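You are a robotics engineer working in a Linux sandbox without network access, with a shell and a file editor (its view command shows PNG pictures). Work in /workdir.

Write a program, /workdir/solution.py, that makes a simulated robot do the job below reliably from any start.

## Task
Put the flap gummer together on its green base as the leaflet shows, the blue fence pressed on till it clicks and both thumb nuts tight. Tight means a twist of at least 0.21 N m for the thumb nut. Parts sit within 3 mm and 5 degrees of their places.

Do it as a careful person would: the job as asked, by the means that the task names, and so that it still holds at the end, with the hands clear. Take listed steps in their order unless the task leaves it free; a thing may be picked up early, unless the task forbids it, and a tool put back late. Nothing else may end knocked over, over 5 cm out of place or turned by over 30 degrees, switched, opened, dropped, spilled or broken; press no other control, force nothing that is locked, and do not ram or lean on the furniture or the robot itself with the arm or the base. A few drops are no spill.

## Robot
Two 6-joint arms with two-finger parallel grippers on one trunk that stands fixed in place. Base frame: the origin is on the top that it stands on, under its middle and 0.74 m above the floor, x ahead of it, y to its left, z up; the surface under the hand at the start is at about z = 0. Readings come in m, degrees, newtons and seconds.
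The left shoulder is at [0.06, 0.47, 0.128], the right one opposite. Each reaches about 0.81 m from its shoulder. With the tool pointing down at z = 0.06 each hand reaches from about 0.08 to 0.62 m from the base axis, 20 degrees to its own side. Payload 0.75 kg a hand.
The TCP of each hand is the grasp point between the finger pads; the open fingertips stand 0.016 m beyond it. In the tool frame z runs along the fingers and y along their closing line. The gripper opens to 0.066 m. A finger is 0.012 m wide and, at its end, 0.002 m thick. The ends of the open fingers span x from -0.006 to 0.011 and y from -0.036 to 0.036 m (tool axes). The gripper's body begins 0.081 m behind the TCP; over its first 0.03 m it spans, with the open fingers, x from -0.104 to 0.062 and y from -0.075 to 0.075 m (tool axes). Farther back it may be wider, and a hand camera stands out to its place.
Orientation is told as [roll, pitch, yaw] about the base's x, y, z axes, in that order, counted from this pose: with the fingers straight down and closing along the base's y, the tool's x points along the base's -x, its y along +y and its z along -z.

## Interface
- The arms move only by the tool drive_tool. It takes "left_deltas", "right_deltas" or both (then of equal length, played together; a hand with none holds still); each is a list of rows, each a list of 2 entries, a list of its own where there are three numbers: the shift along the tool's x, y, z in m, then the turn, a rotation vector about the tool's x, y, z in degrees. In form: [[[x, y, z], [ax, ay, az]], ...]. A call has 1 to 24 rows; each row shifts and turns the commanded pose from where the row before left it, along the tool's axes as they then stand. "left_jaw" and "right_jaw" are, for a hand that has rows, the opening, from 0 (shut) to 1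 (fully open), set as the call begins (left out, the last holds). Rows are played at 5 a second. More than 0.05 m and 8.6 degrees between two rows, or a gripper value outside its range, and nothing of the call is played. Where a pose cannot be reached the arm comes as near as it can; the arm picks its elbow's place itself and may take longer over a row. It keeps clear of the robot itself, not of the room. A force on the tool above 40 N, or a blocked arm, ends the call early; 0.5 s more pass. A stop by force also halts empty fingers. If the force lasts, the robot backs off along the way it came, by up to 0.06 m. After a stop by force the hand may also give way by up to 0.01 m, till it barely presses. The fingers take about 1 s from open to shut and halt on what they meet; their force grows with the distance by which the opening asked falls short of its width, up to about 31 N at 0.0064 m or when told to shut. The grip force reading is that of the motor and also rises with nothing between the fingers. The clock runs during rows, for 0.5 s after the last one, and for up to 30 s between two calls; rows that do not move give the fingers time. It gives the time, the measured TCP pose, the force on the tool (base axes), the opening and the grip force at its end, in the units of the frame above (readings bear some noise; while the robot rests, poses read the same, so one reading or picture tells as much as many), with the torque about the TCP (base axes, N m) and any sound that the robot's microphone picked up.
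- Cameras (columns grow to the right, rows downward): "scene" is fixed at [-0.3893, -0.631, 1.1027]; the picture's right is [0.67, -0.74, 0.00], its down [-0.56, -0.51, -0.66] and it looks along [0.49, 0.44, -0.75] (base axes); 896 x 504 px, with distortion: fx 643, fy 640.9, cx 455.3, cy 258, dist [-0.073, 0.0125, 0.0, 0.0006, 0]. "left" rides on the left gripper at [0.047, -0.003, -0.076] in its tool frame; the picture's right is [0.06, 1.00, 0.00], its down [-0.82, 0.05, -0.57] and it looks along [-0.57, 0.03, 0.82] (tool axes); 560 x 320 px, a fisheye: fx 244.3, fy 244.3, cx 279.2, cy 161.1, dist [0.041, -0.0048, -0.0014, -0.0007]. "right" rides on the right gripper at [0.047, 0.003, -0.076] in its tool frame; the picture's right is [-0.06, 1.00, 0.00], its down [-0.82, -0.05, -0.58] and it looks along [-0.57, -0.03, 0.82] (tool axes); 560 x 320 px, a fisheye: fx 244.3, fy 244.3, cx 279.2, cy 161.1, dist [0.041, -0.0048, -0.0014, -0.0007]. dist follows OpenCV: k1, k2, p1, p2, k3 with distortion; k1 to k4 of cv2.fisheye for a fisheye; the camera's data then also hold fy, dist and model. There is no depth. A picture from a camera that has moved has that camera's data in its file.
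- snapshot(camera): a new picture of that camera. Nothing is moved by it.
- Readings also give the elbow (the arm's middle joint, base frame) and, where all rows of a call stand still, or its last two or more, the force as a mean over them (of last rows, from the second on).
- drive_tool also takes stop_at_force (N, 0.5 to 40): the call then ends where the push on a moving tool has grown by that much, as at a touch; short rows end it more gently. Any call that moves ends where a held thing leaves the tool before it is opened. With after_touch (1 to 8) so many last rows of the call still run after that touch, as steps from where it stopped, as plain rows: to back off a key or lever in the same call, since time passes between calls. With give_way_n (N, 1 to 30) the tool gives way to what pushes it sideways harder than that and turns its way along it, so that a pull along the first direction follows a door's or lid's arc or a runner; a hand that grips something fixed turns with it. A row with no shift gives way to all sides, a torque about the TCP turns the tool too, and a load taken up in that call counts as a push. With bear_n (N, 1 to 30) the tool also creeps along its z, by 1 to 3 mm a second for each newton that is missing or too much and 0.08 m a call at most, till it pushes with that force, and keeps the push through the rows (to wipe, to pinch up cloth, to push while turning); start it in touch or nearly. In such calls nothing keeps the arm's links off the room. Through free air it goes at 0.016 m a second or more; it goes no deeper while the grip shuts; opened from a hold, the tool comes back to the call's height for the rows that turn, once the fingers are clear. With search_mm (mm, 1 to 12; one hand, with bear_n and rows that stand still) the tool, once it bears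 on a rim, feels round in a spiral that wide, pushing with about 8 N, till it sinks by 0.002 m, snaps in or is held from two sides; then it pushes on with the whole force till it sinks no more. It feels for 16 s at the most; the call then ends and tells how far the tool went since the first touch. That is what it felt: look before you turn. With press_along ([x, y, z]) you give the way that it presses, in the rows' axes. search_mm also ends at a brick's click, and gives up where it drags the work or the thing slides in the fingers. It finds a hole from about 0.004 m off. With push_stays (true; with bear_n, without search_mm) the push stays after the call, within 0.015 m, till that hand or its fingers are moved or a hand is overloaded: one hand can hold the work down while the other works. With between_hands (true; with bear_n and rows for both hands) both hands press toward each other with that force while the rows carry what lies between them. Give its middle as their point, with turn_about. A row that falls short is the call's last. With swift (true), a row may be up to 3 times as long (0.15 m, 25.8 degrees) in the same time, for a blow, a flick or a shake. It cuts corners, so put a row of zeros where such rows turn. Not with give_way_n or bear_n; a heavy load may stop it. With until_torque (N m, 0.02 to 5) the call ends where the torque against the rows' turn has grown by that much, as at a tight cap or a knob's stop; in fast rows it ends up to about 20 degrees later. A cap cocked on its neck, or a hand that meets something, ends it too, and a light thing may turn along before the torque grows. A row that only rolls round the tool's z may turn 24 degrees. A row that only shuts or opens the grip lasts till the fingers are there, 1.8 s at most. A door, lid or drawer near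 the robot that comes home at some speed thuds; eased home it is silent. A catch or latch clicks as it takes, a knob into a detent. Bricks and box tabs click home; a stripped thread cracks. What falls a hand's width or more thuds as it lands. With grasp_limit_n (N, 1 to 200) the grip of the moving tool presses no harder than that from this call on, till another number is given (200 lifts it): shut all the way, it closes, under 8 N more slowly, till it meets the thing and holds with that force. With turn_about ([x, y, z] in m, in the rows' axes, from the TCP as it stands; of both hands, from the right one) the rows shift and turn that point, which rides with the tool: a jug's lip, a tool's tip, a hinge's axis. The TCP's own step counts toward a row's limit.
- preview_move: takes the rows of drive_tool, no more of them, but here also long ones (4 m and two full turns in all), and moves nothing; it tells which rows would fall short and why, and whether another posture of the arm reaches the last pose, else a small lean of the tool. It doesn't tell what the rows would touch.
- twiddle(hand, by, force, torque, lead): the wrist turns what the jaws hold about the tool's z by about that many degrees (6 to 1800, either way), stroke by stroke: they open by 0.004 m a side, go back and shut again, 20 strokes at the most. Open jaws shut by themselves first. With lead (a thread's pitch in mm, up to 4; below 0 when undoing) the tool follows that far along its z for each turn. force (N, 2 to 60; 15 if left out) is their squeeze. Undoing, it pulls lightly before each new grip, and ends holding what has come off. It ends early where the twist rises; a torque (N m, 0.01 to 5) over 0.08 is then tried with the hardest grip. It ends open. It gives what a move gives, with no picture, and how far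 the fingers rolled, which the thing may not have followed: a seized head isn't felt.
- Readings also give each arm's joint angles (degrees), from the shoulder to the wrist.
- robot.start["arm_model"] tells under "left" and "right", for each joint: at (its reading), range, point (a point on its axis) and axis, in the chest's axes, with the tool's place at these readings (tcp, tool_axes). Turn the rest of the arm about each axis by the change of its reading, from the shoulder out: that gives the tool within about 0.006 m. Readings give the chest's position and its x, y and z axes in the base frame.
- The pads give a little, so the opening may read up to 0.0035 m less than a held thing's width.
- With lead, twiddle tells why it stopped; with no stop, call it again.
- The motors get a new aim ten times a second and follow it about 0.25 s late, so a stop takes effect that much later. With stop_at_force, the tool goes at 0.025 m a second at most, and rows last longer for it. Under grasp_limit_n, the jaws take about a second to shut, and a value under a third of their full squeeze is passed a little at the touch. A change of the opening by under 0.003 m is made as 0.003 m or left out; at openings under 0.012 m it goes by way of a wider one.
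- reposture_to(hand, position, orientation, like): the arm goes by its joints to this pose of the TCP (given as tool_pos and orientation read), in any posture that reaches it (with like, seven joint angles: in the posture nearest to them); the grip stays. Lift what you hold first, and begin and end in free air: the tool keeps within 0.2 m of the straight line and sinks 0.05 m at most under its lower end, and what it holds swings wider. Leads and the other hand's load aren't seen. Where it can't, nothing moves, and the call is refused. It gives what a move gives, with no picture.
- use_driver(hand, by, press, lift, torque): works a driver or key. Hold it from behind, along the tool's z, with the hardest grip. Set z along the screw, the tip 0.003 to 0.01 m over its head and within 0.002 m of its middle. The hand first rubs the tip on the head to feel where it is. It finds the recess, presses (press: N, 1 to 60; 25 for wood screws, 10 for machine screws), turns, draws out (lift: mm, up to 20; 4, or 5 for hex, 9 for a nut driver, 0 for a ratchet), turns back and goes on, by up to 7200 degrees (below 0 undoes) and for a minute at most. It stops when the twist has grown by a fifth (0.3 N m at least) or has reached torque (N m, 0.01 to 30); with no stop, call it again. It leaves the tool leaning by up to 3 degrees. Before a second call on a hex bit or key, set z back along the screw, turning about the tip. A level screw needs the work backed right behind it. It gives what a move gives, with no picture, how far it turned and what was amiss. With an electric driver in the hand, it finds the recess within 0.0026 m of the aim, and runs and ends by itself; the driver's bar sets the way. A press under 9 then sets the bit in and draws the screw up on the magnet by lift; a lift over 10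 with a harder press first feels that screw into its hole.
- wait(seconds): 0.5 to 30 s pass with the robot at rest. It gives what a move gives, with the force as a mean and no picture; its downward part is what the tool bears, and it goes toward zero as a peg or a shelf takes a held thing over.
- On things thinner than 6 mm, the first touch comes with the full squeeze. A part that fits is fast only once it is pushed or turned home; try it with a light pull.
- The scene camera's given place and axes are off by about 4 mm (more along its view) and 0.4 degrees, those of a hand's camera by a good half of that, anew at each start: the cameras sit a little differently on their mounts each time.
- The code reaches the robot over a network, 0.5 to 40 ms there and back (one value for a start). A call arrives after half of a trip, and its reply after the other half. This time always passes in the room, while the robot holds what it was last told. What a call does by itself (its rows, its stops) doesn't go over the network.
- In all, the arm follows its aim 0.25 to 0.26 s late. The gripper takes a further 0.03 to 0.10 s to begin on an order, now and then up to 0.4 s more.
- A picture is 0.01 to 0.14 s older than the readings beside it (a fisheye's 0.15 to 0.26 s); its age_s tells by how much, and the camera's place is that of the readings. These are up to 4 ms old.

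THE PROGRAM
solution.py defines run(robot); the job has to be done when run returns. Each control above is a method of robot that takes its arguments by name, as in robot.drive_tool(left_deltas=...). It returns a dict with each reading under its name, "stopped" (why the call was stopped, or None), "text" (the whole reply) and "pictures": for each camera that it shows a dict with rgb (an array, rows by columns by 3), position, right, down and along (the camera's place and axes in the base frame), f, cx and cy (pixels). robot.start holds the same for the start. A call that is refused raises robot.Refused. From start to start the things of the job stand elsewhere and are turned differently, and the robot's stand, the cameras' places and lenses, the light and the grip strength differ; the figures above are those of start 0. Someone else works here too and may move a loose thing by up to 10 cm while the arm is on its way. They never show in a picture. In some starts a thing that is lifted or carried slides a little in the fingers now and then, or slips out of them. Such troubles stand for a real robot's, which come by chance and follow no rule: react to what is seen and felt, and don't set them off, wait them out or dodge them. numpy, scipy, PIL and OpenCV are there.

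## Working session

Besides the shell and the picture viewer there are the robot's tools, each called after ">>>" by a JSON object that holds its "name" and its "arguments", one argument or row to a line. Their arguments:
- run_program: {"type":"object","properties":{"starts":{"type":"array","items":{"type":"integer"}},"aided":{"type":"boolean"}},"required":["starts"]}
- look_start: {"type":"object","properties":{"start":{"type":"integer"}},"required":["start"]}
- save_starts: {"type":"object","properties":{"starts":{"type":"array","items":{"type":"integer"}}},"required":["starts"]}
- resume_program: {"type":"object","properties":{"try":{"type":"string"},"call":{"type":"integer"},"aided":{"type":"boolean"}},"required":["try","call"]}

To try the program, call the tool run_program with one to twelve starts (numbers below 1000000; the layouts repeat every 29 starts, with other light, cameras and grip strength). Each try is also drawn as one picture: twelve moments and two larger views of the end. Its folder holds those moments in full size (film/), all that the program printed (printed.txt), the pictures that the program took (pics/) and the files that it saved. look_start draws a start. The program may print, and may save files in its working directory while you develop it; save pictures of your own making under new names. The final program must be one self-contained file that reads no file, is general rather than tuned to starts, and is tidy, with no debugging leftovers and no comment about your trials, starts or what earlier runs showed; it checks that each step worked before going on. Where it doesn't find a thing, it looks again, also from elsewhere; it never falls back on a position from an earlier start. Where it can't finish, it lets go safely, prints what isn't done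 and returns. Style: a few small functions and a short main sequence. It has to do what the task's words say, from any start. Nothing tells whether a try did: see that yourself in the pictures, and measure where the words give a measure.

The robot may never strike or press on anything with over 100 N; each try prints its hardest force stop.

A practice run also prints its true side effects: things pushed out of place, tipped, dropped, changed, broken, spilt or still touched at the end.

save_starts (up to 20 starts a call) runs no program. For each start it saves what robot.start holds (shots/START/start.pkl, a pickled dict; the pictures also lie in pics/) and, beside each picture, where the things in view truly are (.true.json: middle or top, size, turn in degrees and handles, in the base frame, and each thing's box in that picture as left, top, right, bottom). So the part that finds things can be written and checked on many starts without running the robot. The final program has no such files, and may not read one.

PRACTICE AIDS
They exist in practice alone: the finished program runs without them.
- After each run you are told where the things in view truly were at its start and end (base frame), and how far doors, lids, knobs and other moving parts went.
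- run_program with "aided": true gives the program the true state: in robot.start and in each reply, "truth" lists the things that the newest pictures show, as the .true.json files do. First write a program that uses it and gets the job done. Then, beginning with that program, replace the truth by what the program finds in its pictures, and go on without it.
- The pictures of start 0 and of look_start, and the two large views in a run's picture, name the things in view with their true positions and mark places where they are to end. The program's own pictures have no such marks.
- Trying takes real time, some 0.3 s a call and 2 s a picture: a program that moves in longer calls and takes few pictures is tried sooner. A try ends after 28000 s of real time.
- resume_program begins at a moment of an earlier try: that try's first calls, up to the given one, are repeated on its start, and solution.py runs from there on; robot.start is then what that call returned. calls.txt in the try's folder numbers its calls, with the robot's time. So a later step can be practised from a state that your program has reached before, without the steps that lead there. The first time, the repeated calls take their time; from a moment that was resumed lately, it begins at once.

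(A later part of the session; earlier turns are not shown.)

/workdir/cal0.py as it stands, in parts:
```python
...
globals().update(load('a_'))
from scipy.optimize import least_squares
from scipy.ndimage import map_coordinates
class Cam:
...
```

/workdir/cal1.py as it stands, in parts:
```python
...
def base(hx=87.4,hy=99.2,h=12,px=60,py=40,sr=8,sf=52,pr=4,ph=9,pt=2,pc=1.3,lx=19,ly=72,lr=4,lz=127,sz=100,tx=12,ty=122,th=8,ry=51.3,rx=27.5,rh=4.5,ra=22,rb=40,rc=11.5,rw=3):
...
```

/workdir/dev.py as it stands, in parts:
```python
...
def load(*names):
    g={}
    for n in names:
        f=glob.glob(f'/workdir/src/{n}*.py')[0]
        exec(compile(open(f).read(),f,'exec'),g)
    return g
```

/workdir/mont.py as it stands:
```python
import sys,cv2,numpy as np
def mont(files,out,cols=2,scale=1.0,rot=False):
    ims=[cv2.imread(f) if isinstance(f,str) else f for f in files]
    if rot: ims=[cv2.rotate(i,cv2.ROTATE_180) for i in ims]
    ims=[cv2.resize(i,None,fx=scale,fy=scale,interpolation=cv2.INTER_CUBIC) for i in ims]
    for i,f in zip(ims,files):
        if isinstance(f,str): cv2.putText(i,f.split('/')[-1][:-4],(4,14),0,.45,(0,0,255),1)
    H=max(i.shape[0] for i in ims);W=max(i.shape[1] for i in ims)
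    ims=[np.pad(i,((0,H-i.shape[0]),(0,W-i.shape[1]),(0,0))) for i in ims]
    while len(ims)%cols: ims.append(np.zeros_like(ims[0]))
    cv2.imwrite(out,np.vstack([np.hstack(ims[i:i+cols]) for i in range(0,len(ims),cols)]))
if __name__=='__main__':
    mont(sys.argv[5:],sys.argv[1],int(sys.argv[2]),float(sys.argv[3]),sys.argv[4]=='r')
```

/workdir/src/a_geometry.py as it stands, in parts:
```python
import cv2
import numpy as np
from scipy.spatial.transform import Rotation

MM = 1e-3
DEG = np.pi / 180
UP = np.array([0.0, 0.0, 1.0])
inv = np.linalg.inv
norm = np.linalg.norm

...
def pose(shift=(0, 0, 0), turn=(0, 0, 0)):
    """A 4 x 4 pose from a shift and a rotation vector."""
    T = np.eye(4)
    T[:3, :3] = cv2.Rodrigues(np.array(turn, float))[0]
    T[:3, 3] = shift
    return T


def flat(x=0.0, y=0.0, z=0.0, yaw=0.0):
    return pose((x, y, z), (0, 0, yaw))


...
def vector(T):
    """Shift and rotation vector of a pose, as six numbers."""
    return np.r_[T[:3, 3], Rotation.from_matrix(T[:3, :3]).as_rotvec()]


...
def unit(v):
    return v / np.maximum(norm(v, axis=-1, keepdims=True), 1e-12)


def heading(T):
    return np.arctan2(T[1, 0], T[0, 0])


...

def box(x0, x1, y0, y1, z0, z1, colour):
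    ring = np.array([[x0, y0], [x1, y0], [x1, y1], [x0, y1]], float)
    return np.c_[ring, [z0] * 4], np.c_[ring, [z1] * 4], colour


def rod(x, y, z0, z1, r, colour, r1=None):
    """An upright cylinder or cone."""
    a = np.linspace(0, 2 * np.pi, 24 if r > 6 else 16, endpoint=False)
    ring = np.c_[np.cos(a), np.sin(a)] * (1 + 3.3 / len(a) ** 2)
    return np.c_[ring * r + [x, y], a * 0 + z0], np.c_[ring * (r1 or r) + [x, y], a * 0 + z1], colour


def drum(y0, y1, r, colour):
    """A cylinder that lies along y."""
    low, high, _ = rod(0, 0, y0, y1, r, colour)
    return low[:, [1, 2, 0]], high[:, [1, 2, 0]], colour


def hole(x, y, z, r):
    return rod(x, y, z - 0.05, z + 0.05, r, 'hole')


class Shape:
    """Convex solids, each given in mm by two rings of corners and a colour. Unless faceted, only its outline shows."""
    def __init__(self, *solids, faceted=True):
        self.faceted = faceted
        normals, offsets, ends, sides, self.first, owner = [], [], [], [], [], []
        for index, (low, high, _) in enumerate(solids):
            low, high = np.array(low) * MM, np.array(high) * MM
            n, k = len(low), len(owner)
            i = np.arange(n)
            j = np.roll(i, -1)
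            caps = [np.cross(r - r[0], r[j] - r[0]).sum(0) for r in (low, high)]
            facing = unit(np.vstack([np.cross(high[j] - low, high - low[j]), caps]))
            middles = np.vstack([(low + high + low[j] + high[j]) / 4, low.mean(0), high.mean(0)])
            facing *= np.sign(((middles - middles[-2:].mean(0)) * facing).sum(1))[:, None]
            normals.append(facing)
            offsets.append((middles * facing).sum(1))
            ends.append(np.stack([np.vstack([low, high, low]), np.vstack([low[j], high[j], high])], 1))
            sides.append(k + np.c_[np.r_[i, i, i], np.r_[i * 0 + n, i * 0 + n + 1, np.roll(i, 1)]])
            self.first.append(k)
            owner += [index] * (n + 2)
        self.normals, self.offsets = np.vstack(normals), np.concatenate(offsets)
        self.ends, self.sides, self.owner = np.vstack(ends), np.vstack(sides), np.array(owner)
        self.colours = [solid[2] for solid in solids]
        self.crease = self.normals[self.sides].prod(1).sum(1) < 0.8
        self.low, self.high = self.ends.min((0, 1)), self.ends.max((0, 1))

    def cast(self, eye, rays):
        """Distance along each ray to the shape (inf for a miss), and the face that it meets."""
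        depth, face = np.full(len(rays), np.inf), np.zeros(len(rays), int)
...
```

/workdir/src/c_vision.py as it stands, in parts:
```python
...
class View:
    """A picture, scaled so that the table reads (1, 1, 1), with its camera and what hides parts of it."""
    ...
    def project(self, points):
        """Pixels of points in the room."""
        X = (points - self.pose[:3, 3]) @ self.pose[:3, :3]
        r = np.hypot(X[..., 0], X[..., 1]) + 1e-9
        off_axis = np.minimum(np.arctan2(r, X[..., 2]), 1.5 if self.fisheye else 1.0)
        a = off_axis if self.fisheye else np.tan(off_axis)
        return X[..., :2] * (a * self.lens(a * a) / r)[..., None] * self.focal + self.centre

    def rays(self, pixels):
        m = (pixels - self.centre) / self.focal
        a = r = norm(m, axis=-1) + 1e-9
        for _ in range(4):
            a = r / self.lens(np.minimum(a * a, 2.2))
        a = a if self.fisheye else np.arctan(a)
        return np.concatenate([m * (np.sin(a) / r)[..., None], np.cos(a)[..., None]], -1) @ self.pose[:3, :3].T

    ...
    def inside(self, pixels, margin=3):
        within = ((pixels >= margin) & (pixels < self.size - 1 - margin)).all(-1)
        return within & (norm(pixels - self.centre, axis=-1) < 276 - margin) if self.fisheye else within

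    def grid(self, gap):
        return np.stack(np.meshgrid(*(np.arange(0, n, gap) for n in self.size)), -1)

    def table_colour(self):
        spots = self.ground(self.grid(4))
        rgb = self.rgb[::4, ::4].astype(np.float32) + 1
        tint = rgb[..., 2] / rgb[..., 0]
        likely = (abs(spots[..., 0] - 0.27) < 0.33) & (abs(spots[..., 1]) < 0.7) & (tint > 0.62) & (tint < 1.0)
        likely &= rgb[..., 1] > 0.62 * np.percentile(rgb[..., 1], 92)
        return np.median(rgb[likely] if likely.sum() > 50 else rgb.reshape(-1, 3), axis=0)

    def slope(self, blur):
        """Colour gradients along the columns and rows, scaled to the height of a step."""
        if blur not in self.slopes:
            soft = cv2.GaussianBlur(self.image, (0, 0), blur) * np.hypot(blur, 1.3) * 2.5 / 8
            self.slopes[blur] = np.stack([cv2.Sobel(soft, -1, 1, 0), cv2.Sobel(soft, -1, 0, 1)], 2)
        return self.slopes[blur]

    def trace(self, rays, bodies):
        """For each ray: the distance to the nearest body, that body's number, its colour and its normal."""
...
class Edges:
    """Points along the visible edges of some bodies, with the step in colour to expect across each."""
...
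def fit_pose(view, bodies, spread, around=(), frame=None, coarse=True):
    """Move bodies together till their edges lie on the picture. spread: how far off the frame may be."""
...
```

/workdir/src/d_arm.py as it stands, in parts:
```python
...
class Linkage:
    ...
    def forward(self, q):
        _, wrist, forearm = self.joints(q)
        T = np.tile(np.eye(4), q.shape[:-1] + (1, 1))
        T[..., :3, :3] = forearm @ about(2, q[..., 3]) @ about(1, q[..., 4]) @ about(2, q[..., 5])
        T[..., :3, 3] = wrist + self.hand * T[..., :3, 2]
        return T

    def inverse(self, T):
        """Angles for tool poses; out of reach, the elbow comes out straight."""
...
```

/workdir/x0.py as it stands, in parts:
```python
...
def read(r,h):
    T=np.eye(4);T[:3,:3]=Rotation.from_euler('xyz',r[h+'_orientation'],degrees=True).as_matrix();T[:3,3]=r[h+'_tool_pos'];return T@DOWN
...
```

View /workdir/v/a.png

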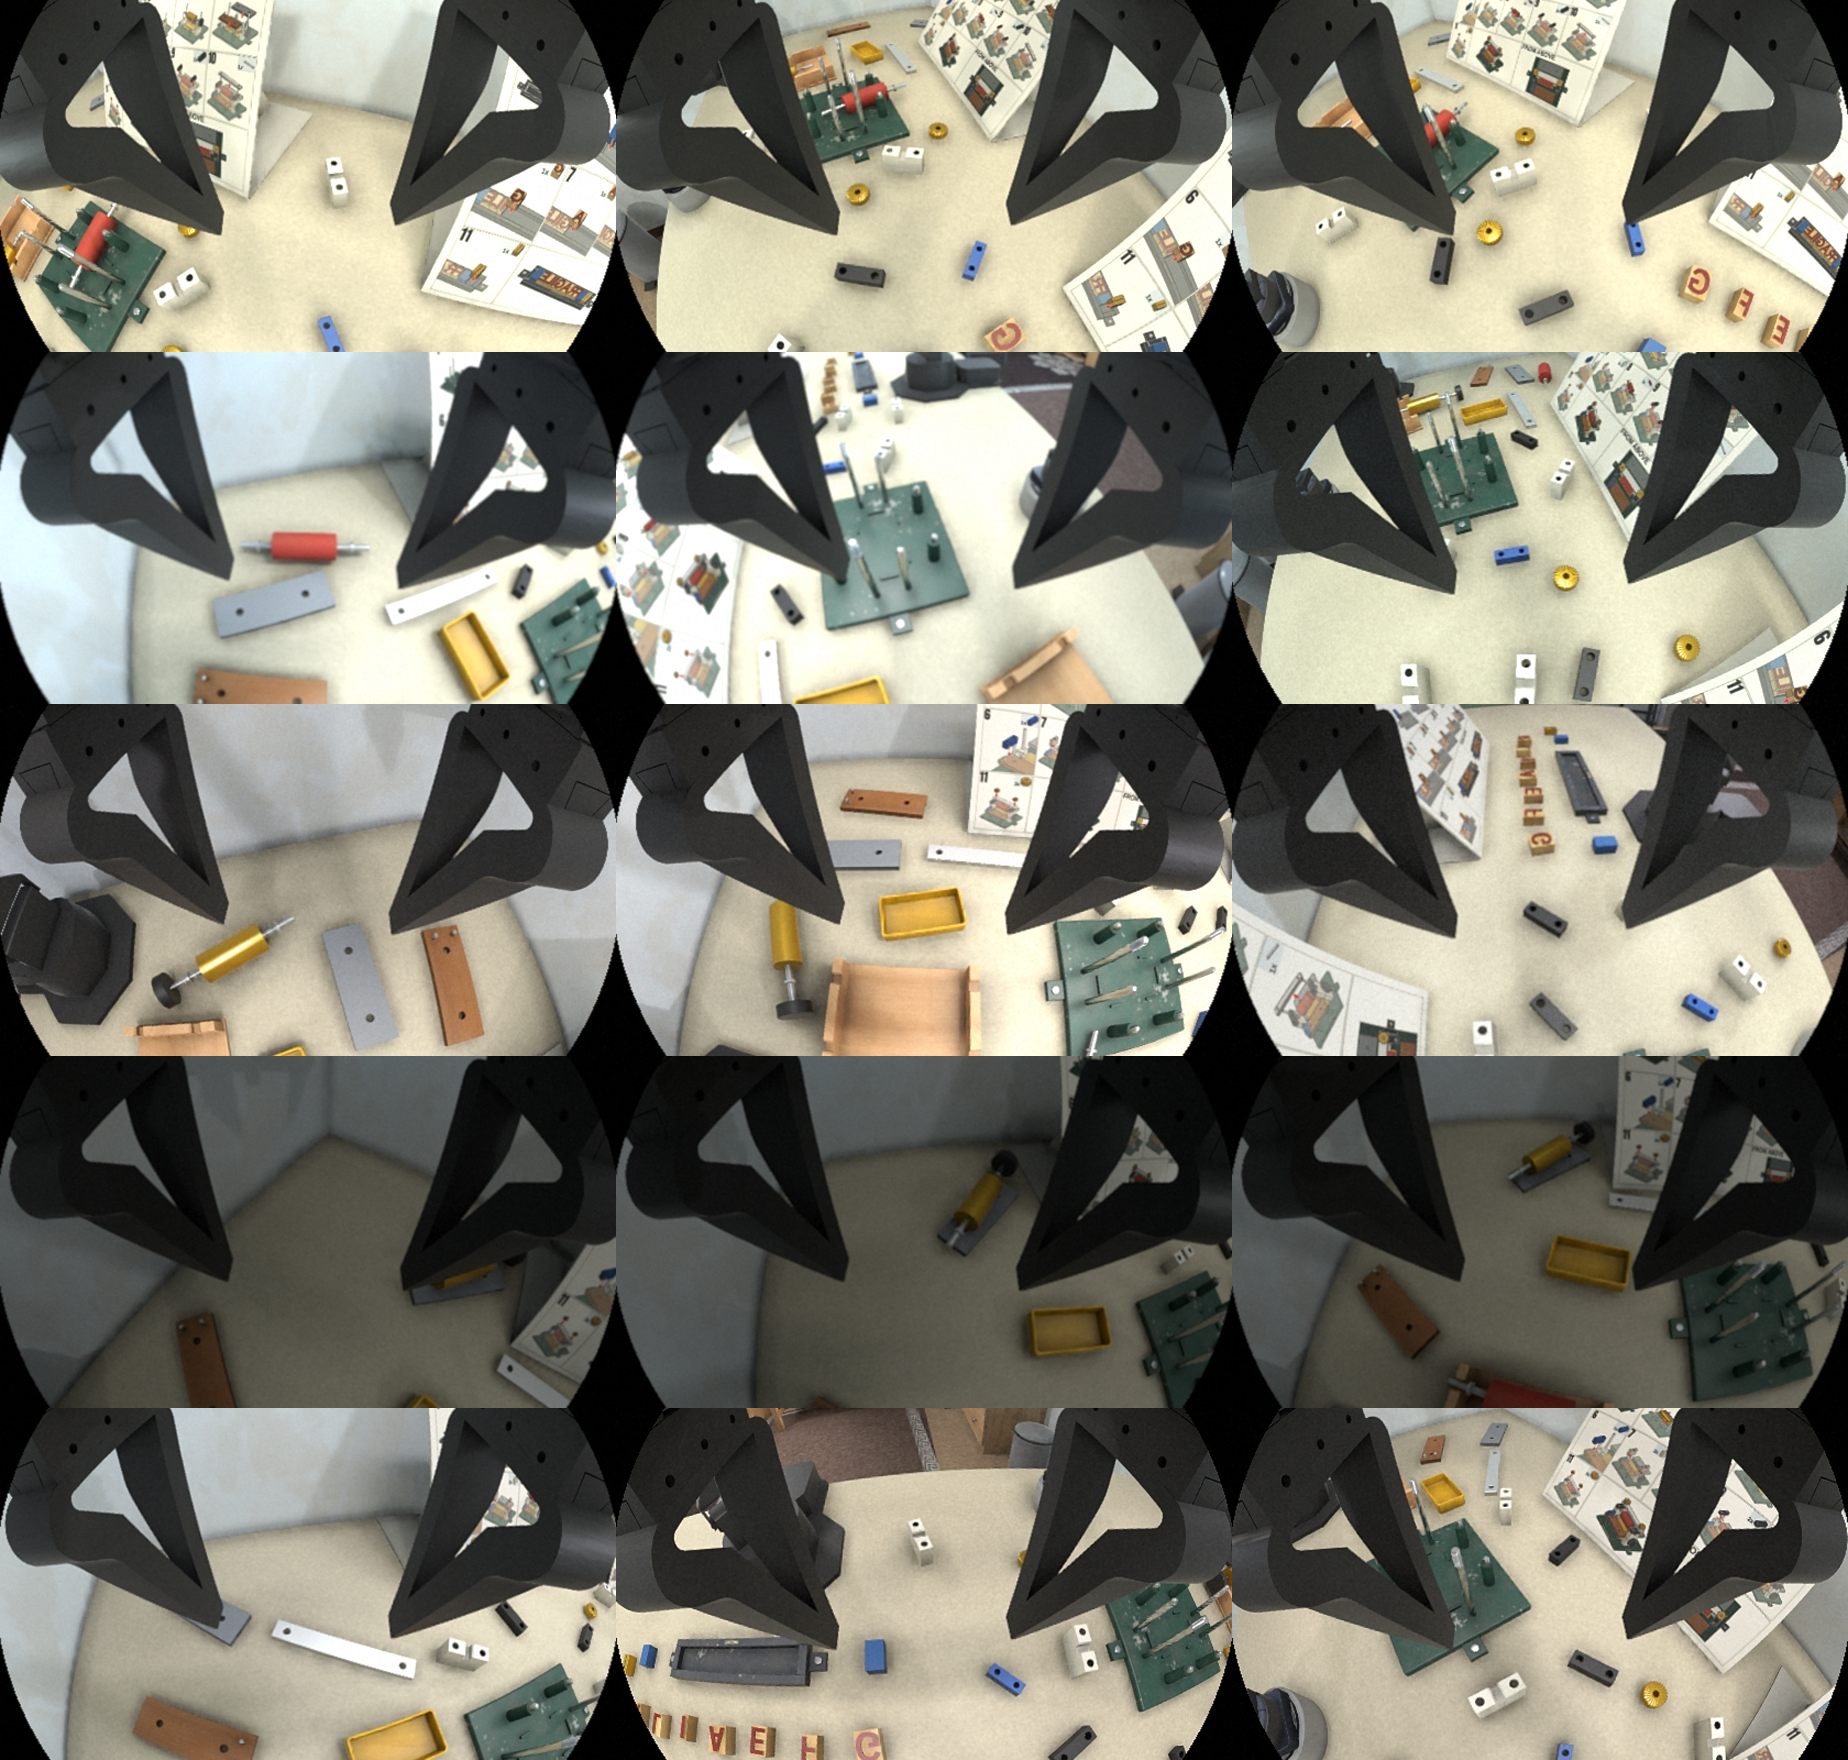

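```bash
cd /workdir && python3 - <<'E'
import pickle,cv2,numpy as np
from mont import mont
L=pickle.load(open('runs/006_start27/log.pkl','rb'));M=pickle.load(open('runs/005_start0/log.pkl','rb'))
ims=[L[i]['pic']['rgb'][40:260,130:430,::-1].copy() for i in (10,11,12,22,24,25)]+[M[i]['pic']['rgb'][40:260,130:430,::-1].copy() for i in (16,19,20,21)]
S=[l for l in pickle.load(open(f'runs/008_start18/log.pkl','rb')) if 'pic' in l]
ims+=[S[i]['pic']['rgb'][:220,130:430,::-1].copy() for i in (0,8)]
mont(ims,'v/a.png',4,1.6,True)
E
```

```text
(no output)
```

View /workdir/v/a.png

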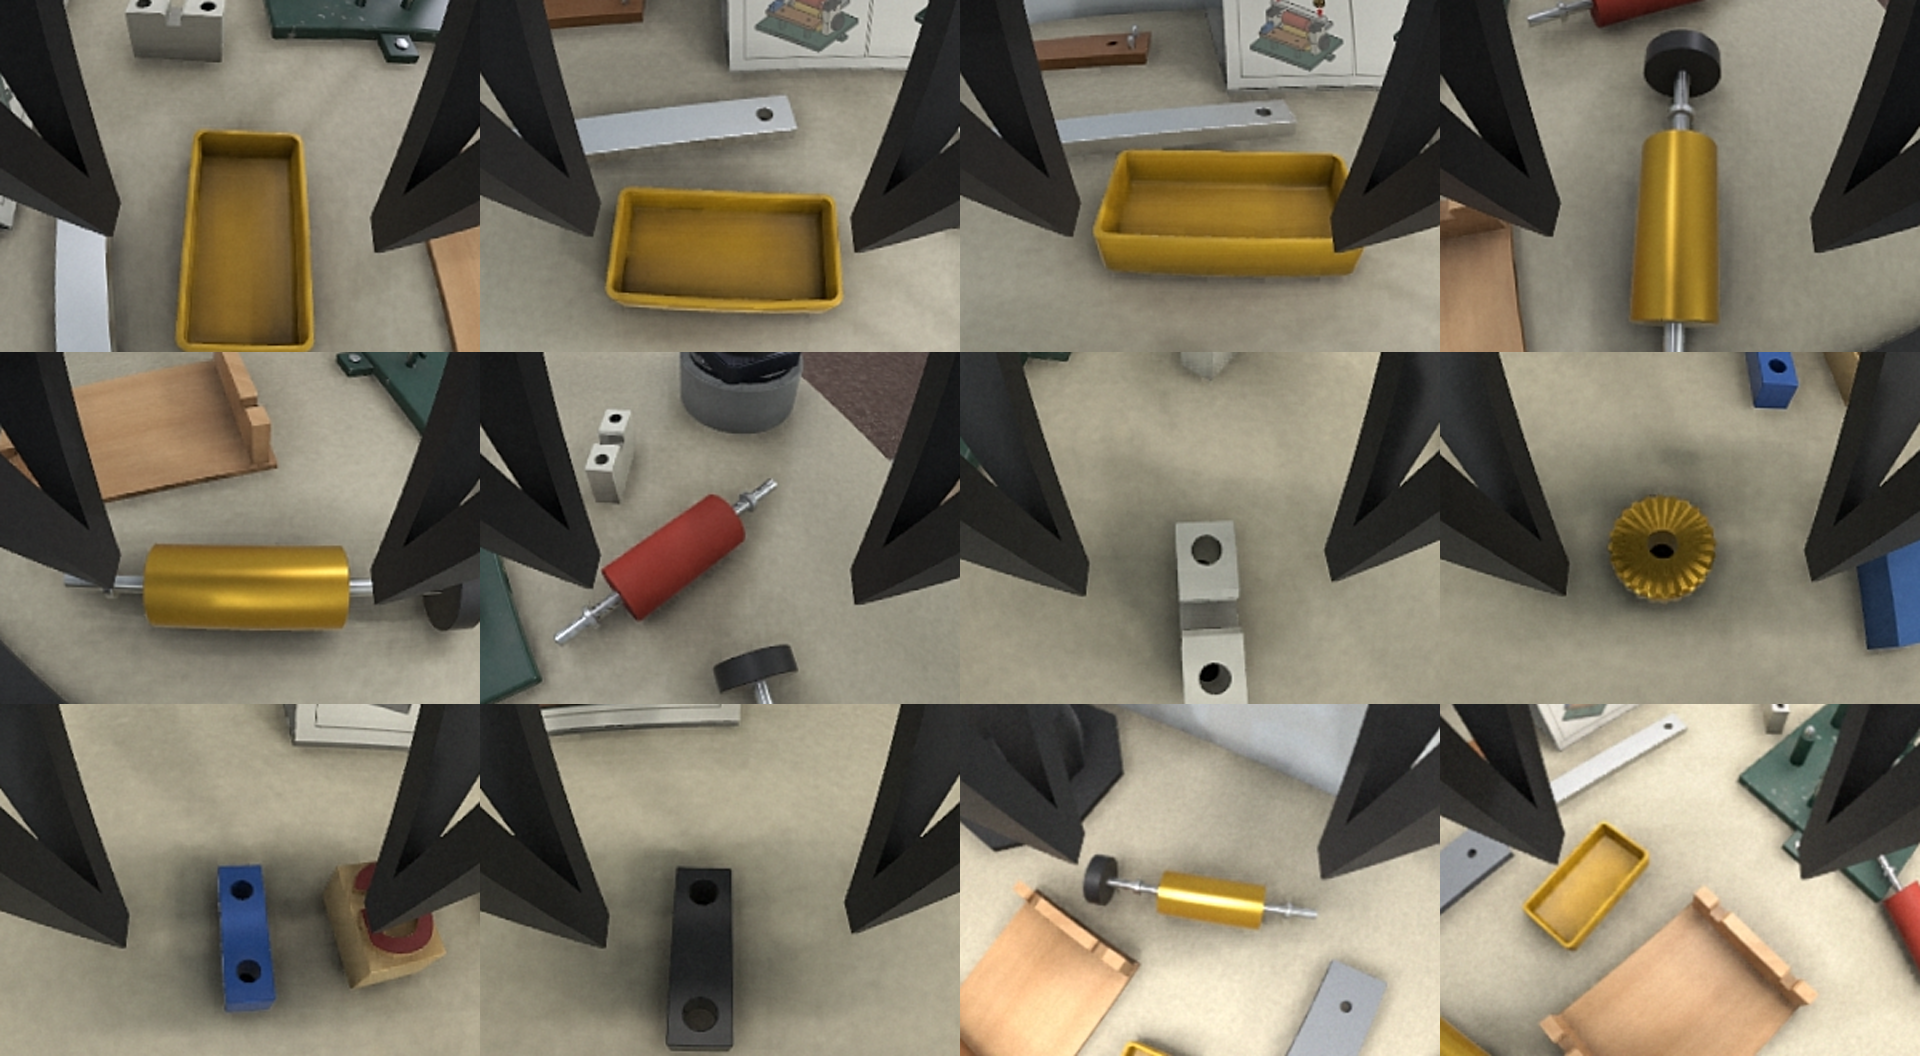

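```bash
cd /workdir && python3 - <<'E'
s=open('src/a_geometry.py').read()
s=s.replace('''UP = np.array([0.0, 0.0, 1.0])
''','''UP = np.array([0.0, 0.0, 1.0])
DOWN = np.diag([-1.0, 1.0, -1.0, 1.0])
''')
s=s.replace('''def box(x0, x1, y0, y1, z0, z1, colour):
    ring = np.array([[x0, y0], [x1, y0], [x1, y1], [x0, y1]], float)
    return np.c_[ring, [z0] * 4], np.c_[ring, [z1] * 4], colour
''','''def box(x0, x1, y0, y1, z0, z1, colour):
    ring = np.array([[x0, y0], [x1, y0], [x1, y1], [x0, y1]], float)
    return np.c_[ring, [z0] * 4], np.c_[ring, [z1] * 4], colour


def slab(length, width, z0, z1, colour):
    return box(-length / 2, length / 2, -width / 2, width / 2, z0, z1, colour)
''')
s=s.replace('''def drum(y0, y1, r, colour):
    """A cylinder that lies along y."""
    low, high, _ = rod(0, 0, y0, y1, r, colour)
    return low[:, [1, 2, 0]], high[:, [1, 2, 0]], colour
''','''def drum(x0, x1, r, colour):
    """A cylinder that lies along x."""
    low, high, _ = rod(0, 0, x0, x1, r, colour)
    return low[:, [2, 0, 1]], high[:, [2, 0, 1]], colour
''')
s=s.replace('''def hole(x, y, z, r):
    return rod(x, y, z - 0.05, z + 0.05, r, 'hole')
''','''def holes(x, z, r):
    """The dark mouths of two holes, at x and -x."""
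    return [rod(at, 0, z - 0.05, z + 0.05, r, 'hole') for at in {x, -x}]
''')
s=s.replace('''        self.low, self.high = self.ends.min((0, 1)), self.ends.max((0, 1))
''','''        self.low, self.high = self.ends.min((0, 1)), self.ends.max((0, 1))
        corners = [np.vstack(solid[:2]) * MM for solid in solids if solid[2] != 'hole']
        self.boxes = np.array([[c.min(0), c.max(0)] for c in corners])
''')
open('src/a_geometry.py','w').write(s)
E
cat > src/b_parts.py <<'E'


# ---------------------------------------------------------------- the kit

# Brightness against the table (red, green, blue), and how far it can be relied on.
COLOURS = {
    'table': (1.0, 1.0, 1.0, 1.0), 'hole': (0.22, 0.21, 0.21, 0.9), 'green': (0.36, 0.5, 0.54, 1.0),
    'white': (1.17, 1.2, 1.3, 0.8), 'black': (0.25, 0.25, 0.3, 1.0), 'blue': (0.3, 0.52, 1.1, 1.0),
    'yellow': (1.0, 0.78, 0.25, 1.0), 'brass': (1.0, 0.78, 0.22, 0.95), 'red': (0.9, 0.33, 0.33, 1.0),
    'brown': (0.82, 0.55, 0.42, 1.0), 'grey': (0.68, 0.74, 0.92, 0.9), 'alloy': (1.0, 1.06, 1.28, 0.5),
    'steel': (0.9, 0.93, 1.0, 0.2), 'wood': (1.12, 0.9, 0.72, 0.9), 'finger': (0.24, 0.24, 0.27, 0.99),
}
BOTH = (1, -1)


def finger_shape(width):
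    solids = []
    for s in BOTH:
        y = s * (width / 2 / MM + np.array([0, 0.8, 4.2, 26.9, 6.1, 24.2]))
        solids.append(([(8.3, y[0], 16), (8.3, y[1], 16), (-1.6, y[1], 16), (-1.6, y[0], 16)],
                       [(20.7, y[2], -45), (20.7, y[3], -45), (-19, y[3], -45), (-19, y[2], -45)], 'finger'))
        low, high, _ = drum(y[4], y[5], 9.75, 'finger')
        solids.append((*(ring[:, [1, 0, 2]] + [18.2, 0, -51.2] for ring in (low, high)), 'finger'))
        solids.append(box(-21, 22, y[2] + s, y[5], -80, -45, 'finger'))
    return Shape(*solids, faceted=False)


def base_shape():
    solids = [slab(174.7, 198.4, 0, 12, 'green')]
    for s in BOTH:
        solids += [box(-12, 12, s * 98, s * 122, 0, 8, 'green'), box(-11.5, 11.5, s * 51.3, s * 54.3, 12, 16.5, 'green'),
                   rod(19, s * 72, 12, 127, 4, 'steel'), rod(-19, s * 72, 12, 97.5, 4, 'steel'),
                   rod(-19, s * 72, 97.5, 100, 4, 'steel', 2.5)]
        for t in BOTH:
            solids += [rod(t * 60, s * 40, 12, 52, 7.8, 'green'), rod(t * 60, s * 40, 52, 59, 3.9, 'steel'),
                       rod(t * 60, s * 40, 59, 61, 3.9, 'steel', 2.6),
                       box(t * 27.5, t * 30.5, s * 22, s * 40, 12, 16.5, 'green')]
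    return Shape(*solids)


def pan_shape():
    corners = [(s * x, t * y) for s, t in ((1, 1), (-1, 1), (-1, -1), (1, -1))
               for x, y in ((50, 21.5), (48.7, 24.7), (45.5, 26))[::s * t]]
    return Shape((np.c_[corners, [0] * 12], np.c_[corners, [22] * 12], 'yellow'), faceted=False)


def roller_shape(colour, *more):
    axles = [drum(s * a, s * b, r, 'steel') for s in BOTH for a, b, r in ((40, 83, 4), (58.4, 61.6, 6.6))]
    return Shape(drum(-40, 40, 18, colour), *axles, *more, faceted=False)


class Kind:
    """A kind of part. Its frame has x along it and lies in its underside; a roller's lies on its axis.

    face: length, width and height of what shows from above; holes: their distance from the middle.
    """

    def __init__(self, name, count, shape, face, holes=None, handed=False):
        self.name, self.count, self.shape, self.handed = name, count, shape, handed
        self.face, self.holes, self.colour = np.array(face) * MM, holes, shape.colours[0]
        self.rise = -shape.boxes[0, 0, 2]


BASE = Kind('base', 1, base_shape(), (175, 198, 12))
REST = Kind('roller rest', 1, Shape(slab(164, 120, 0, 6, 'wood'), *(box(s * 70, s * 80, -60, 60, 6, 35, 'wood') for s in BOTH)),
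            (164, 120, 6))
PAN = Kind('paste pan', 1, pan_shape(), (100, 52, 14))
BLOCK = Kind('bearing block', 4, Shape(slab(56, 18, 0, 27.5, 'white'), *holes(19, 36.5, 4.6),
                                       *(box(s * 4.3, s * 28, -9, 9, 27.5, 36.5, 'white') for s in BOTH)),
             (56, 18, 36.5), 19)
GUMMER = Kind('gumming roller', 1, roller_shape('brass', drum(86.8, 100, 21, 'black')), (80, 36, 20), handed=True)
RUBBER = Kind('rubber roller', 1, roller_shape('red'), (80, 36, 20))
FEED = Kind('feed board', 1, Shape(slab(140, 48, 0, 10, 'brown'), *holes(40, 10, 4.5),
                                   *(rod(58, s * 13, 10, 20, 3, 'steel') for s in BOTH)), (140, 48, 10), 40, True)
DELIVERY = Kind('delivery board', 1, Shape(slab(140, 48, 0, 10, 'grey'), *holes(40, 10, 4.5)), (140, 48, 10), 40)
FENCE = Kind('paper fence', 1, Shape(slab(44, 14, 0, 16, 'blue'), *holes(13, 16, 3.4)), (44, 14, 16), 13)
CAP = Kind('bearing cap', 2, Shape(slab(56, 18, 0, 16, 'black'), *holes(19, 16, 4.6)), (56, 18, 16), 19)
BAR = Kind('tie bar', 1, Shape(slab(176, 24, 0, 10, 'alloy'), *holes(72, 10, 4.5)), (176, 24, 10), 72)
NUT = Kind('thumb nut', 2, Shape(rod(0, 0, 2, 13, 15, 'brass'), rod(0, 0, 0, 2, 13.5, 'brass', 15),
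                                 rod(0, 0, 13, 15, 15, 'brass', 13.5), *holes(0, 15, 4.1), faceted=False),
           (27, 27, 15), 0)
KINDS = (PAN, BLOCK, GUMMER, RUBBER, FEED, DELIVERY, FENCE, CAP, BAR, NUT, REST)
E
cat > dev.py <<'E'
"""development helpers"""
import sys,pickle,cv2,numpy as np,glob,json,time
sys.path.insert(0,'/workdir')
from mont import mont
np.set_printoptions(precision=3,suppress=True,linewidth=170)
G={}
for f in sorted(glob.glob('/workdir/src/[a-y]_*.py')):
    exec(compile(open(f).read(),f,'exec'),G)
globals().update({k:v for k,v in G.items() if not k.startswith('__')})
def draw(v,items,k=3,crop=None,around=(),im=None,rot=True):
    im=cv2.resize((200*v.image[...,::-1].clip(0,1.35)**.7).astype(np.uint8),None,fx=k,fy=k,interpolation=cv2.INTER_CUBIC)
    uv=Edges(v,items,around,gap=2,most=3000).pixels if items else []
    for p in (np.array(uv)+.5)*k-.5: cv2.circle(im,tuple((p*16).round().astype(int)),12 if k>1.5 else 6,(0,0,255),-1,cv2.LINE_AA,4)
    if crop is not None and len(uv):
        lo=(np.maximum(uv.min(0)-crop,0)*k).astype(int); hi=((uv.max(0)+crop)*k).astype(int); im=im[lo[1]:hi[1],lo[0]:hi[0]]
    return cv2.rotate(im,cv2.ROTATE_180) if rot else im
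def tool(r,h):
    T=np.eye(4);T[:3,:3]=Rotation.from_euler('xyz',r[h+'_orientation'],degrees=True).as_matrix();T[:3,3]=r[h+'_tool_pos'];return T@DOWN
def campose(p):
    u,_,v=np.linalg.svd(np.array([p['right'],p['down'],p['along']]).T); T=np.eye(4); T[:3,:3]=u@v; T[:3,3]=p['position']; return T
SV=[0,1,6,12,18,19,20,24,25,13,15,22]
def survey(s): return [l for l in pickle.load(open(f'/workdir/runs/008_start{s}/log.pkl','rb')) if 'pic' in l]
def start(s): return pickle.load(open(f'/workdir/shots/{s%29}/start.pkl','rb'))
E
cat > t.py <<'E'
from dev import *
# colour statistics with uncalibrated cameras: take the most deviant compact patch near the true place
import collections
st=collections.defaultdict(list)
for s in SV:
    L=survey(s)
    for l in L:
        v=View(l['pic'],campose(l['pic']),[(finger_shape(.066),tool(l['r'],l['h']))])
        if s in(0,19): print(s,l['h'],v.table_colour(),end='; ')
print([k.name for k in KINDS], l['truth'][0])
E
python3 t.py
```

```text
0 left [82. 81. 69.]; 0 left [79.  77.5 67. ]; 0 left [85. 83. 72.]; 0 left [87. 85. 74.]; 0 left [81. 79. 69.]; 0 left [92. 90. 78.]; 0 left [102.  99.  86.]; 0 left [100.  98.  85.]; 0 left [101.  99.  86.]; 0 left [90. 88. 76.]; 0 left [101.  99.  86.]; 0 right [165. 159. 137.]; 0 right [172. 166. 143.]; 0 right [173. 167. 145.]; 0 right [150. 145. 125.]; 0 right [176. 170. 147.]; 0 right [169. 163. 141.]; 0 right [173. 167. 144.]; 0 right [171. 164. 142.]; 0 right [171. 165. 142.]; 19 left [168. 165. 143.]; 19 left [177. 173. 151.]; 19 left [180. 176. 154.]; 19 left [188. 184. 160.]; 19 left [191. 186. 162.]; 19 left [182. 178. 155.]; 19 left [195. 191. 166.]; 19 left [196. 192. 167.]; 19 left [216. 210. 182.]; 19 left [187. 181. 157.]; 19 left [191. 186. 162.]; 19 right [233. 224. 189.]; 19 right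 [238. 230. 194.]; 19 right [227. 219. 186.]; 19 right [227. 220. 186.]; 19 right [239. 231. 196.]; 19 right [234. 226. 191.]; 19 right [224. 217. 183.]; 19 right [221. 214. 180.]; 19 right [229. 221. 188.]; ['paste pan', 'bearing block', 'gumming roller', 'rubber roller', 'feed board', 'delivery board', 'paper fence', 'bearing cap', 'tie bar', 'thumb nut', 'roller rest'] {'name': 'paste pan', 'centre': [0.396, 0.34, 0.011], 'size': [0.1, 0.052, 0.022], 'yaw': -88.0, 'tilt': 0, 'foot_top_z': [0.0, 0.022]}
```

```bash
cd /workdir && python3 - <<'E'
s=open('src/c_vision.py').read()
s=s.replace('''    def slope(self, blur):''','''    def clear(self):
        """Which pixels show the room, and not the fingers or the lens's rim."""
        pixels = self.grid(4).astype(float) + 1.5
        hidden = self.trace(self.rays(pixels).reshape(-1, 3), self.hiding)[1].reshape(pixels.shape[:2]) >= 0
        hidden = cv2.dilate((hidden | ~self.inside(pixels, 0)).astype(np.uint8), np.ones((3, 3)))
        return cv2.resize(1 - hidden, tuple(self.size), interpolation=cv2.INTER_NEAREST).astype(np.float32)

    def slope(self, blur):''')
s=s.replace('''    def clear(self):
        """Which''','''    @cached_property
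    def clear(self):
        """Which''')
s+='''

def likeness(image, name):
    """How well each pixel has a colour of the kit, from 0 to 1."""
    *colour, hue_range, light_range = TINTS[name]
    total = image.sum(-1, keepdims=True) + 0.02
    hue = ((image / total - np.float32(colour) / sum(colour)) ** 2).sum(-1) / hue_range ** 2
    light = np.log(total[..., 0] / sum(colour)) ** 2 / light_range ** 2
    return 1 / (1 + (hue + light) ** 2)


def stencil(kind, yaw, cell):
    """Weights that add up a kind's top face against a band round it."""
    half, band = kind.face[:2] / 2, 7 * MM
    n = int((norm(half) + 2 * band) / cell)
    x, y = np.meshgrid(*[np.arange(-n, n + 1) * cell] * 2)
    out = np.maximum(abs(x * np.cos(yaw) + y * np.sin(yaw)) - half[0], abs(y * np.cos(yaw) - x * np.sin(yaw)) - half[1])
    face, rim = out < 0, (out > cell / 2) & (out < band + cell / 2)
    return (face / face.sum() - rim / rim.sum()).astype(np.float32)


def spot(view, kind, middle, reach, cell=2.5 * MM, most=4):
    """Likely poses, with scores, of a kind that lies within reach of a point: by its colour, outline and holes."""
    steps = np.arange(-reach - kind.face[0] / 2, reach + kind.face[0] / 2, cell)
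    cells = np.stack(np.meshgrid(middle[0] + steps, middle[1] + steps, kind.face[2]), -1)[:, :, 0]
    pixels = view.project(cells).astype(np.float32)
    seen = cv2.remap(view.clear, pixels, None, cv2.INTER_NEAREST) * (norm(cells - view.pose[:3, 3], axis=-1) < 0.62)
    x, y, w, h = cv2.boundingRect(seen.astype(np.uint8))
    if min(w, h) < 8:
        return []
    cells, pixels, seen = (a[y:y + h, x:x + w] for a in (cells, pixels, seen))
    image = cv2.remap(view.image, pixels, None, cv2.INTER_LINEAR)
    like = (likeness(image, kind.colour) - 0.5) * seen
    grey = image.mean(-1) + 0.03
    dots = 1 - grey / cv2.morphologyEx(grey, cv2.MORPH_CLOSE, cv2.getStructuringElement(cv2.MORPH_ELLIPSE, (7, 7)))
    dots = np.minimum(cv2.GaussianBlur(dots * seen, (0, 0), 1.0), 0.4)
    best, turn = np.zeros_like(grey), np.zeros_like(grey)
    for yaw in np.arange(-0.1, 0.11, 0.05) if kind is BASE else np.arange(0, np.pi, 3.5 * cell / kind.face[0]):
        score = cv2.filter2D(like, -1, stencil(kind, yaw, cell), borderType=cv2.BORDER_CONSTANT)
        if kind.holes is not None:
            ends = [flat(*s * kind.holes * MM / cell * np.array([np.cos(yaw), np.sin(yaw)]))[:2, [0, 1, 3]] for s in BOTH]
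            score += np.minimum(*(cv2.warpAffine(dots, end, (w, h)) for end in ends))
        turn[score > best], best = yaw, np.maximum(best, score)
    peaks = (best >= cv2.dilate(best, np.ones((9, 9)))) & (best > 0.3) & (norm(cells[..., :2] - middle[:2], axis=-1) < reach)
    found = sorted(zip(best[peaks], turn[peaks], cells[peaks]), key=lambda peak: -peak[0])[:most]
    return [(score, flat(*at[:2], kind.rise, yaw)) for score, yaw, at in found]
'''
open('src/c_vision.py','w').write(s)
s=open('src/a_geometry.py').read()
s=s.replace('import cv2\n','from functools import cached_property\n\nimport cv2\n',1).replace('from scipy.spatial','from scipy.optimize import least_squares\nfrom scipy.spatial')
s=s.replace('''    """Shift and rotation vector of a pose, as six numbers."""
    return np.r_[T[:3, 3], Rotation.from_matrix(T[:3, :3]).as_rotvec()]''','''    """Shift and rotation vector of a pose, as six numbers."""
    return np.concatenate([T[..., :3, 3], Rotation.from_matrix(T[..., :3, :3]).as_rotvec()], -1)''')
open('src/a_geometry.py','w').write(s)
s=open('src/b_parts.py').read()
s=s.replace("BOTH = (1, -1)\n","""TINTS = {k: (*v[:3], 0.07, 0.6) for k, v in COLOURS.items()}
BOTH = (1, -1)
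""")
open('src/b_parts.py','w').write(s)
E
cat >> src/d_arm.py <<'E'


def camera_pose(picture):
    u, _, v = np.linalg.svd(np.array([picture['right'], picture['down'], picture['along']]).T)
    T = pose(picture['position'])
    T[:3, :3] = u @ v
    return T


class Arm(Linkage):
    """One arm. The motors' angles are in read; q and tool are what they truly stand for."""

    def __init__(self, robot, side):
        super().__init__(robot.start, side)
        self.robot, self.side = robot, side
        self.offsets, self.slack, self.sightings = np.zeros(8), np.zeros(6), []
        self.take(robot.start)
        picture = robot.start['pictures'][side]
        self.nominal = self.mount = inv(self.tool) @ camera_pose(picture)
        view = View(picture, self.mount)
        fingers = fit_pose(view, [(finger_shape(self.width), np.eye(4))], [0.003] * 3 + [0.002] * 3)
        self.mount = inv(fingers.pose) @ self.mount

    def take(self, reply):
        turn = Rotation.from_euler('xyz', reply[self.side + '_orientation'], degrees=True).as_rotvec()
        self.read = self.inverse(pose(reply[self.side + '_tool_pos'], turn) @ DOWN)
        self.width, self.reply = reply[self.side + '_width'], reply

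    def error(self, q, offsets=None):
        """How far the joints are from their readings: a constant part, and a sag that grows with the reach."""
        offsets = self.offsets if offsets is None else offsets
        error = q * 0 + offsets[:6]
        error[..., 1] += offsets[6] * (np.sin(q[..., 1]) - 0.4)
        error[..., 2] += offsets[7] * (np.sin(q[..., 1] + q[..., 2]) - 0.9)
        return error

    @property
    def q(self):
        return self.read + self.error(self.read)

    @property
    def tool(self):
        return self.forward(self.q)

    def look(self):
        picture = self.robot.snapshot(camera=self.side)['pictures'][self.side]
        self.read = self.inverse(camera_pose(picture) @ inv(self.nominal))
        return View(picture, self.tool @ self.mount, [(finger_shape(self.width), self.tool)])

    def note(self, view, fit):
        """Keep a sighting of the base, in place of any from much the same posture."""
        slopes = vector(inv(fit.pose) @ self.forward(self.q + np.eye(6) * 1e-4) @ inv(self.tool) @ fit.pose).T / 1e-4
        noise = inv(fit.information + np.eye(6) * 100) + slopes @ slopes.T * (0.2 * DEG) ** 2 + np.eye(6) * 1e-7
        self.sightings = [s for s in self.sightings if abs(s[0] - self.read).max() > 0.1]
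        self.sightings.append((self.read, inv(self.tool) @ fit.pose, inv(np.linalg.cholesky(noise))))

    def misses(self, offsets, base):
        """How badly offsets and a pose of the base explain the sightings, in standard deviations."""
        prior = offsets / np.array([2, 2, 2, 2, 2, 2, 1, 1]) / DEG
        if not self.sightings:
            return prior
        read, seen, weight = map(np.array, zip(*self.sightings))
        misses = np.einsum('nij,nj->ni', weight, vector(inv(self.forward(read + self.error(read, offsets)) @ seen) @ base))
        return np.r_[prior, (misses / (1 + (misses ** 2).sum(1, keepdims=True) / 30) ** 0.25).ravel()]


def calibrate(arms, base):
    """Fit both arms' joint offsets and the base's place to all sightings of the base; gives that place."""
    def misses(x):
        return np.concatenate([arm.misses(own, flat(x[0], x[1], 0, x[2])) for arm, own in zip(arms, x[3:].reshape(2, -1))])

    x = least_squares(misses, np.r_[base[:2, 3], heading(base), arms[0].offsets, arms[1].offsets], x_scale=0.01, max_nfev=10).x
    arms[0].offsets, arms[1].offsets = x[3:].reshape(2, -1)
    return flat(x[0], x[1], 0, x[2])
E
cat >> dev.py <<'E'
class Fake:
    def __init__(s,st): s.start=st
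    def snapshot(s,camera): return {'pictures':{camera:s.pic}}
def replay(arm,l):
    arm.take(l['r']); arm.robot.pic=l['pic']; return arm.look()
E
cat > t.py <<'E'
from dev import *
out={}
for s in SV:
    L=survey(s); rb=Fake(start(s)); arms={h:Arm(rb,h) for h in('left','right')}; A=list(arms.values())
    C=[];t0=time.time()
    for l in L:
        v=replay(arms[l['h']],l); c=spot(v,BASE,np.array([.3,.1]),.3,5*MM,1)
        if c: C.append((c[0][0],c[0][1],l))
    C.sort(key=lambda c:-c[0]); base=C[0][1]; msg=''
    for sc,T,l in C:
        a=arms[l['h']]; v=replay(a,l)
        T=spot(v,BASE,np.array([.3,.1]),.3,5*MM,1)
        if not T: continue
        T=T[0][1]
        for it in range(2):
            fr=T.copy(); fr[:3,:3]=Rotation.align_vectors([unit(v.pose[:3,3]-T[:3,3])],[UP])[0].as_matrix()
            f=fit_pose(v,[(BASE.shape,T)],[.006,.006,.015,.04,.04,.04] if not a.sightings else [.004,.004,.006,.015,.015,.02],frame=fr)
            T=f.pose@inv(fr)@T
        f=fit_pose(v,[(BASE.shape,T)],[.01]*3+[.05]*3,coarse=False)
        msg+=f" {l['h'][0]}{sc:.2f}/{f.share:.2f}/{f.count}"
        if f.share>.55 and f.count>150: a.note(v,f); base=calibrate(A,base)
    print(s,msg,round(time.time()-t0,1))
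    print('   base',base[:2,3],round(heading(base)/DEG,1),*[a.offsets/DEG for a in A],[np.sqrt((a.misses(a.offsets,base)[8:]**2).mean()).round(2) for a in A])
    out[s]=(base,[a.offsets for a in A])
pickle.dump(out,open('cal8.pkl','wb'))
E
sed -i 's/precision=3/precision=3/' dev.py; python3 t.py
```

```text
0  r0.60/0.79/482 l0.52/0.74/455 r0.46/0.90/546 l0.43/0.88/421 l0.40/0.87/526 r0.39/0.90/408 r0.39/0.89/551 l0.37/0.92/280 r0.37/0.91/295 l0.34/0.89/244 l0.32/0.91/244 4.4
   base [ 0.309 -0.001] 0.1 [-0.608  0.146  0.269  1.805  0.688 -3.003  0.296  0.008] [ 1.172  0.238 -0.079 -2.851  0.326  2.335  0.139  0.003] [np.float64(0.69), np.float64(0.46)]
1  l0.57/0.78/494 l0.51/0.90/511 l0.50/0.92/408 l0.49/0.91/491 r0.42/0.91/347 l0.39/0.80/470 r0.37/0.91/394 r0.34/0.90/336 l0.34/0.96/252 r0.32/0.88/288 3.8
   base [0.268 0.098] 0.1 [-0.024  0.005  0.14  -0.379 -2.189  0.597  0.343  0.008] [ 0.624  0.449 -0.458 -2.989 -0.767  1.544 -0.27  -0.012] [np.float64(0.56), np.float64(0.63)]
6  r0.59/0.87/553 l0.58/0.87/530 l0.50/0.78/441 l0.49/0.89/411 l0.46/0.81/502 r0.46/0.85/419 r0.45/0.81/444 r0.42/0.88/450 l0.41/0.89/333 l0.38/0.90/360 r0.35/0.89/251 4.3
   base [0.314 0.053] 0.1 [-0.174 -0.579  1.007  1.382 -1.057  1.014  0.658  0.024] [-1.204 -0.051 -0.246  3.523 -0.458  1.384  0.186 -0.005] [np.float64(1.21), np.float64(0.79)]
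12  r0.61/0.83/515 r0.60/0.89/557 l0.51/0.73/475 l0.50/0.86/487 l0.47/0.87/534 r0.46/0.89/453 r0.44/0.89/394 l0.44/0.85/347 r0.42/0.87/376 r0.36/0.80/310 l0.35/0.94/231 l0.34/0.90/243 r0.32/0.95/184 4.8
   base [ 0.265 -0.002] -0.4 [-0.527 -0.611  0.778  0.358 -2.517  3.12   0.421  0.02 ] [-1.08  -0.332  0.393  1.183 -0.105 -1.917  0.194  0.013] [np.float64(0.8), np.float64(0.53)]
18  r0.50/0.79/453 l0.50/0.92/572 l0.45/0.90/480 l0.44/0.78/489 r0.44/0.86/524 l0.39/0.90/365 l0.38/0.94/311 r0.38/0.84/370 r0.36/0.78/305 r0.35/0.89/373 l0.31/0.95/181 4.1
   base [ 0.252 -0.003] 0.2 [ 1.055 -0.377  0.622 -2.885  2.512  2.137  0.192  0.02 ] [ 0.058 -0.439  0.783 -1.101  2.132  2.994  0.377  0.019] [np.float64(0.74), np.float64(0.86)]
19  r0.46/0.84/529 l0.45/0.88/438 l0.44/0.84/535 l0.43/0.76/463 l0.42/0.87/494 r0.39/0.83/483 r0.37/0.83/486 r0.37/0.89/256 l0.35/0.84/398 3.7
   base [0.319 0.052] 0.0 [ 0.682 -1.593  2.182 -1.69  -3.777  4.097  0.554  0.053] [-0.965 -0.459  0.427  3.027 -2.307  2.901  0.564  0.009] [np.float64(1.12), np.float64(0.68)]
20  r0.53/0.78/473 l0.48/0.87/551 l0.46/0.75/456 l0.43/0.83/396 r0.40/0.89/533 l0.40/0.90/465 r0.34/0.91/354 r0.32/0.82/368 l0.32/0.31/93 3.6
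   base [ 0.268 -0.005] -0.5 [-0.704  0.253  0.099  0.123 -3.226 -2.439  0.265  0.006] [ 0.036  0.089  0.193 -2.416 -0.341  3.416 -0.082  0.002] [np.float64(0.87), np.float64(0.55)]
24  r0.52/0.76/478 l0.48/0.85/532 l0.46/0.86/417 r0.46/0.75/429 l0.46/0.77/454 r0.45/0.71/436 l0.43/0.84/535 r0.36/0.85/228 r0.36/0.72/359 l0.34/0.83/327 4.2
   base [0.319 0.053] -0.9 [-0.669 -0.636  1.121  2.154 -3.922  1.922  0.588  0.025] [-1.701  0.069 -0.391  3.505  0.084  2.679  0.184 -0.008] [np.float64(0.79), np.float64(0.62)]
25  r0.60/0.86/429 r0.57/0.79/498 l0.57/0.86/559 r0.46/0.80/351 l0.46/0.91/397 l0.45/0.91/414 l0.43/0.88/487 l0.43/0.79/445 r0.40/0.87/366 l0.35/0.93/354 r0.30/0.87/224 4.3
   base [0.306 0.052] 0.1 [ 0.307 -0.227  0.775  0.101  1.656  0.855  0.563  0.019] [-0.355  0.029 -0.053  1.272  1.658 -1.335  0.548 -0.001] [np.float64(1.01), np.float64(0.79)]
13  r0.61/0.79/474 r0.60/0.84/496 r0.56/0.86/492 l0.54/0.86/518 l0.50/0.90/469 l0.50/0.78/471 l0.45/0.83/477 r0.44/0.85/352 l0.42/0.91/353 r0.40/0.89/260 l0.39/0.92/332 4.5
   base [0.318 0.053] 0.3 [ 0.276 -0.755  1.402  0.375 -2.596 -1.358  0.384  0.039] [-0.615  0.266 -0.499  1.899 -1.651  3.092  0.454 -0.012] [np.float64(1.11), np.float64(0.56)]
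15  l0.54/0.78/460 l0.54/0.83/469 r0.52/0.82/378 r0.51/0.85/485 l0.49/0.84/429 l0.48/0.86/494 l0.46/0.88/429 l0.46/0.73/413 r0.42/0.88/375 r0.42/0.83/347 l0.30/0.22/66 4.6
   base [0.309 0.101] 0.6 [ 1.418 -0.601  0.766 -2.145  1.012  1.252  0.171  0.022] [-0.025 -0.346  0.32   0.953 -0.999 -1.077  0.501  0.005] [np.float64(0.95), np.float64(0.6)]
22  l0.58/0.73/458 l0.57/0.89/486 l0.54/0.85/370 l0.51/0.85/555 l0.45/0.87/342 l0.44/0.88/440 l0.40/0.94/318 l0.40/0.91/282 r0.38/0.90/281 r0.34/0.88/386 4.1
   base [0.311 0.146] 0.4 [ 1.662 -0.261  0.169 -3.842  0.805  1.409 -0.31   0.005] [ 0.423 -0.352  0.751 -2.329 -0.615  0.549  0.323  0.015] [np.float64(0.65), np.float64(0.44)]
```

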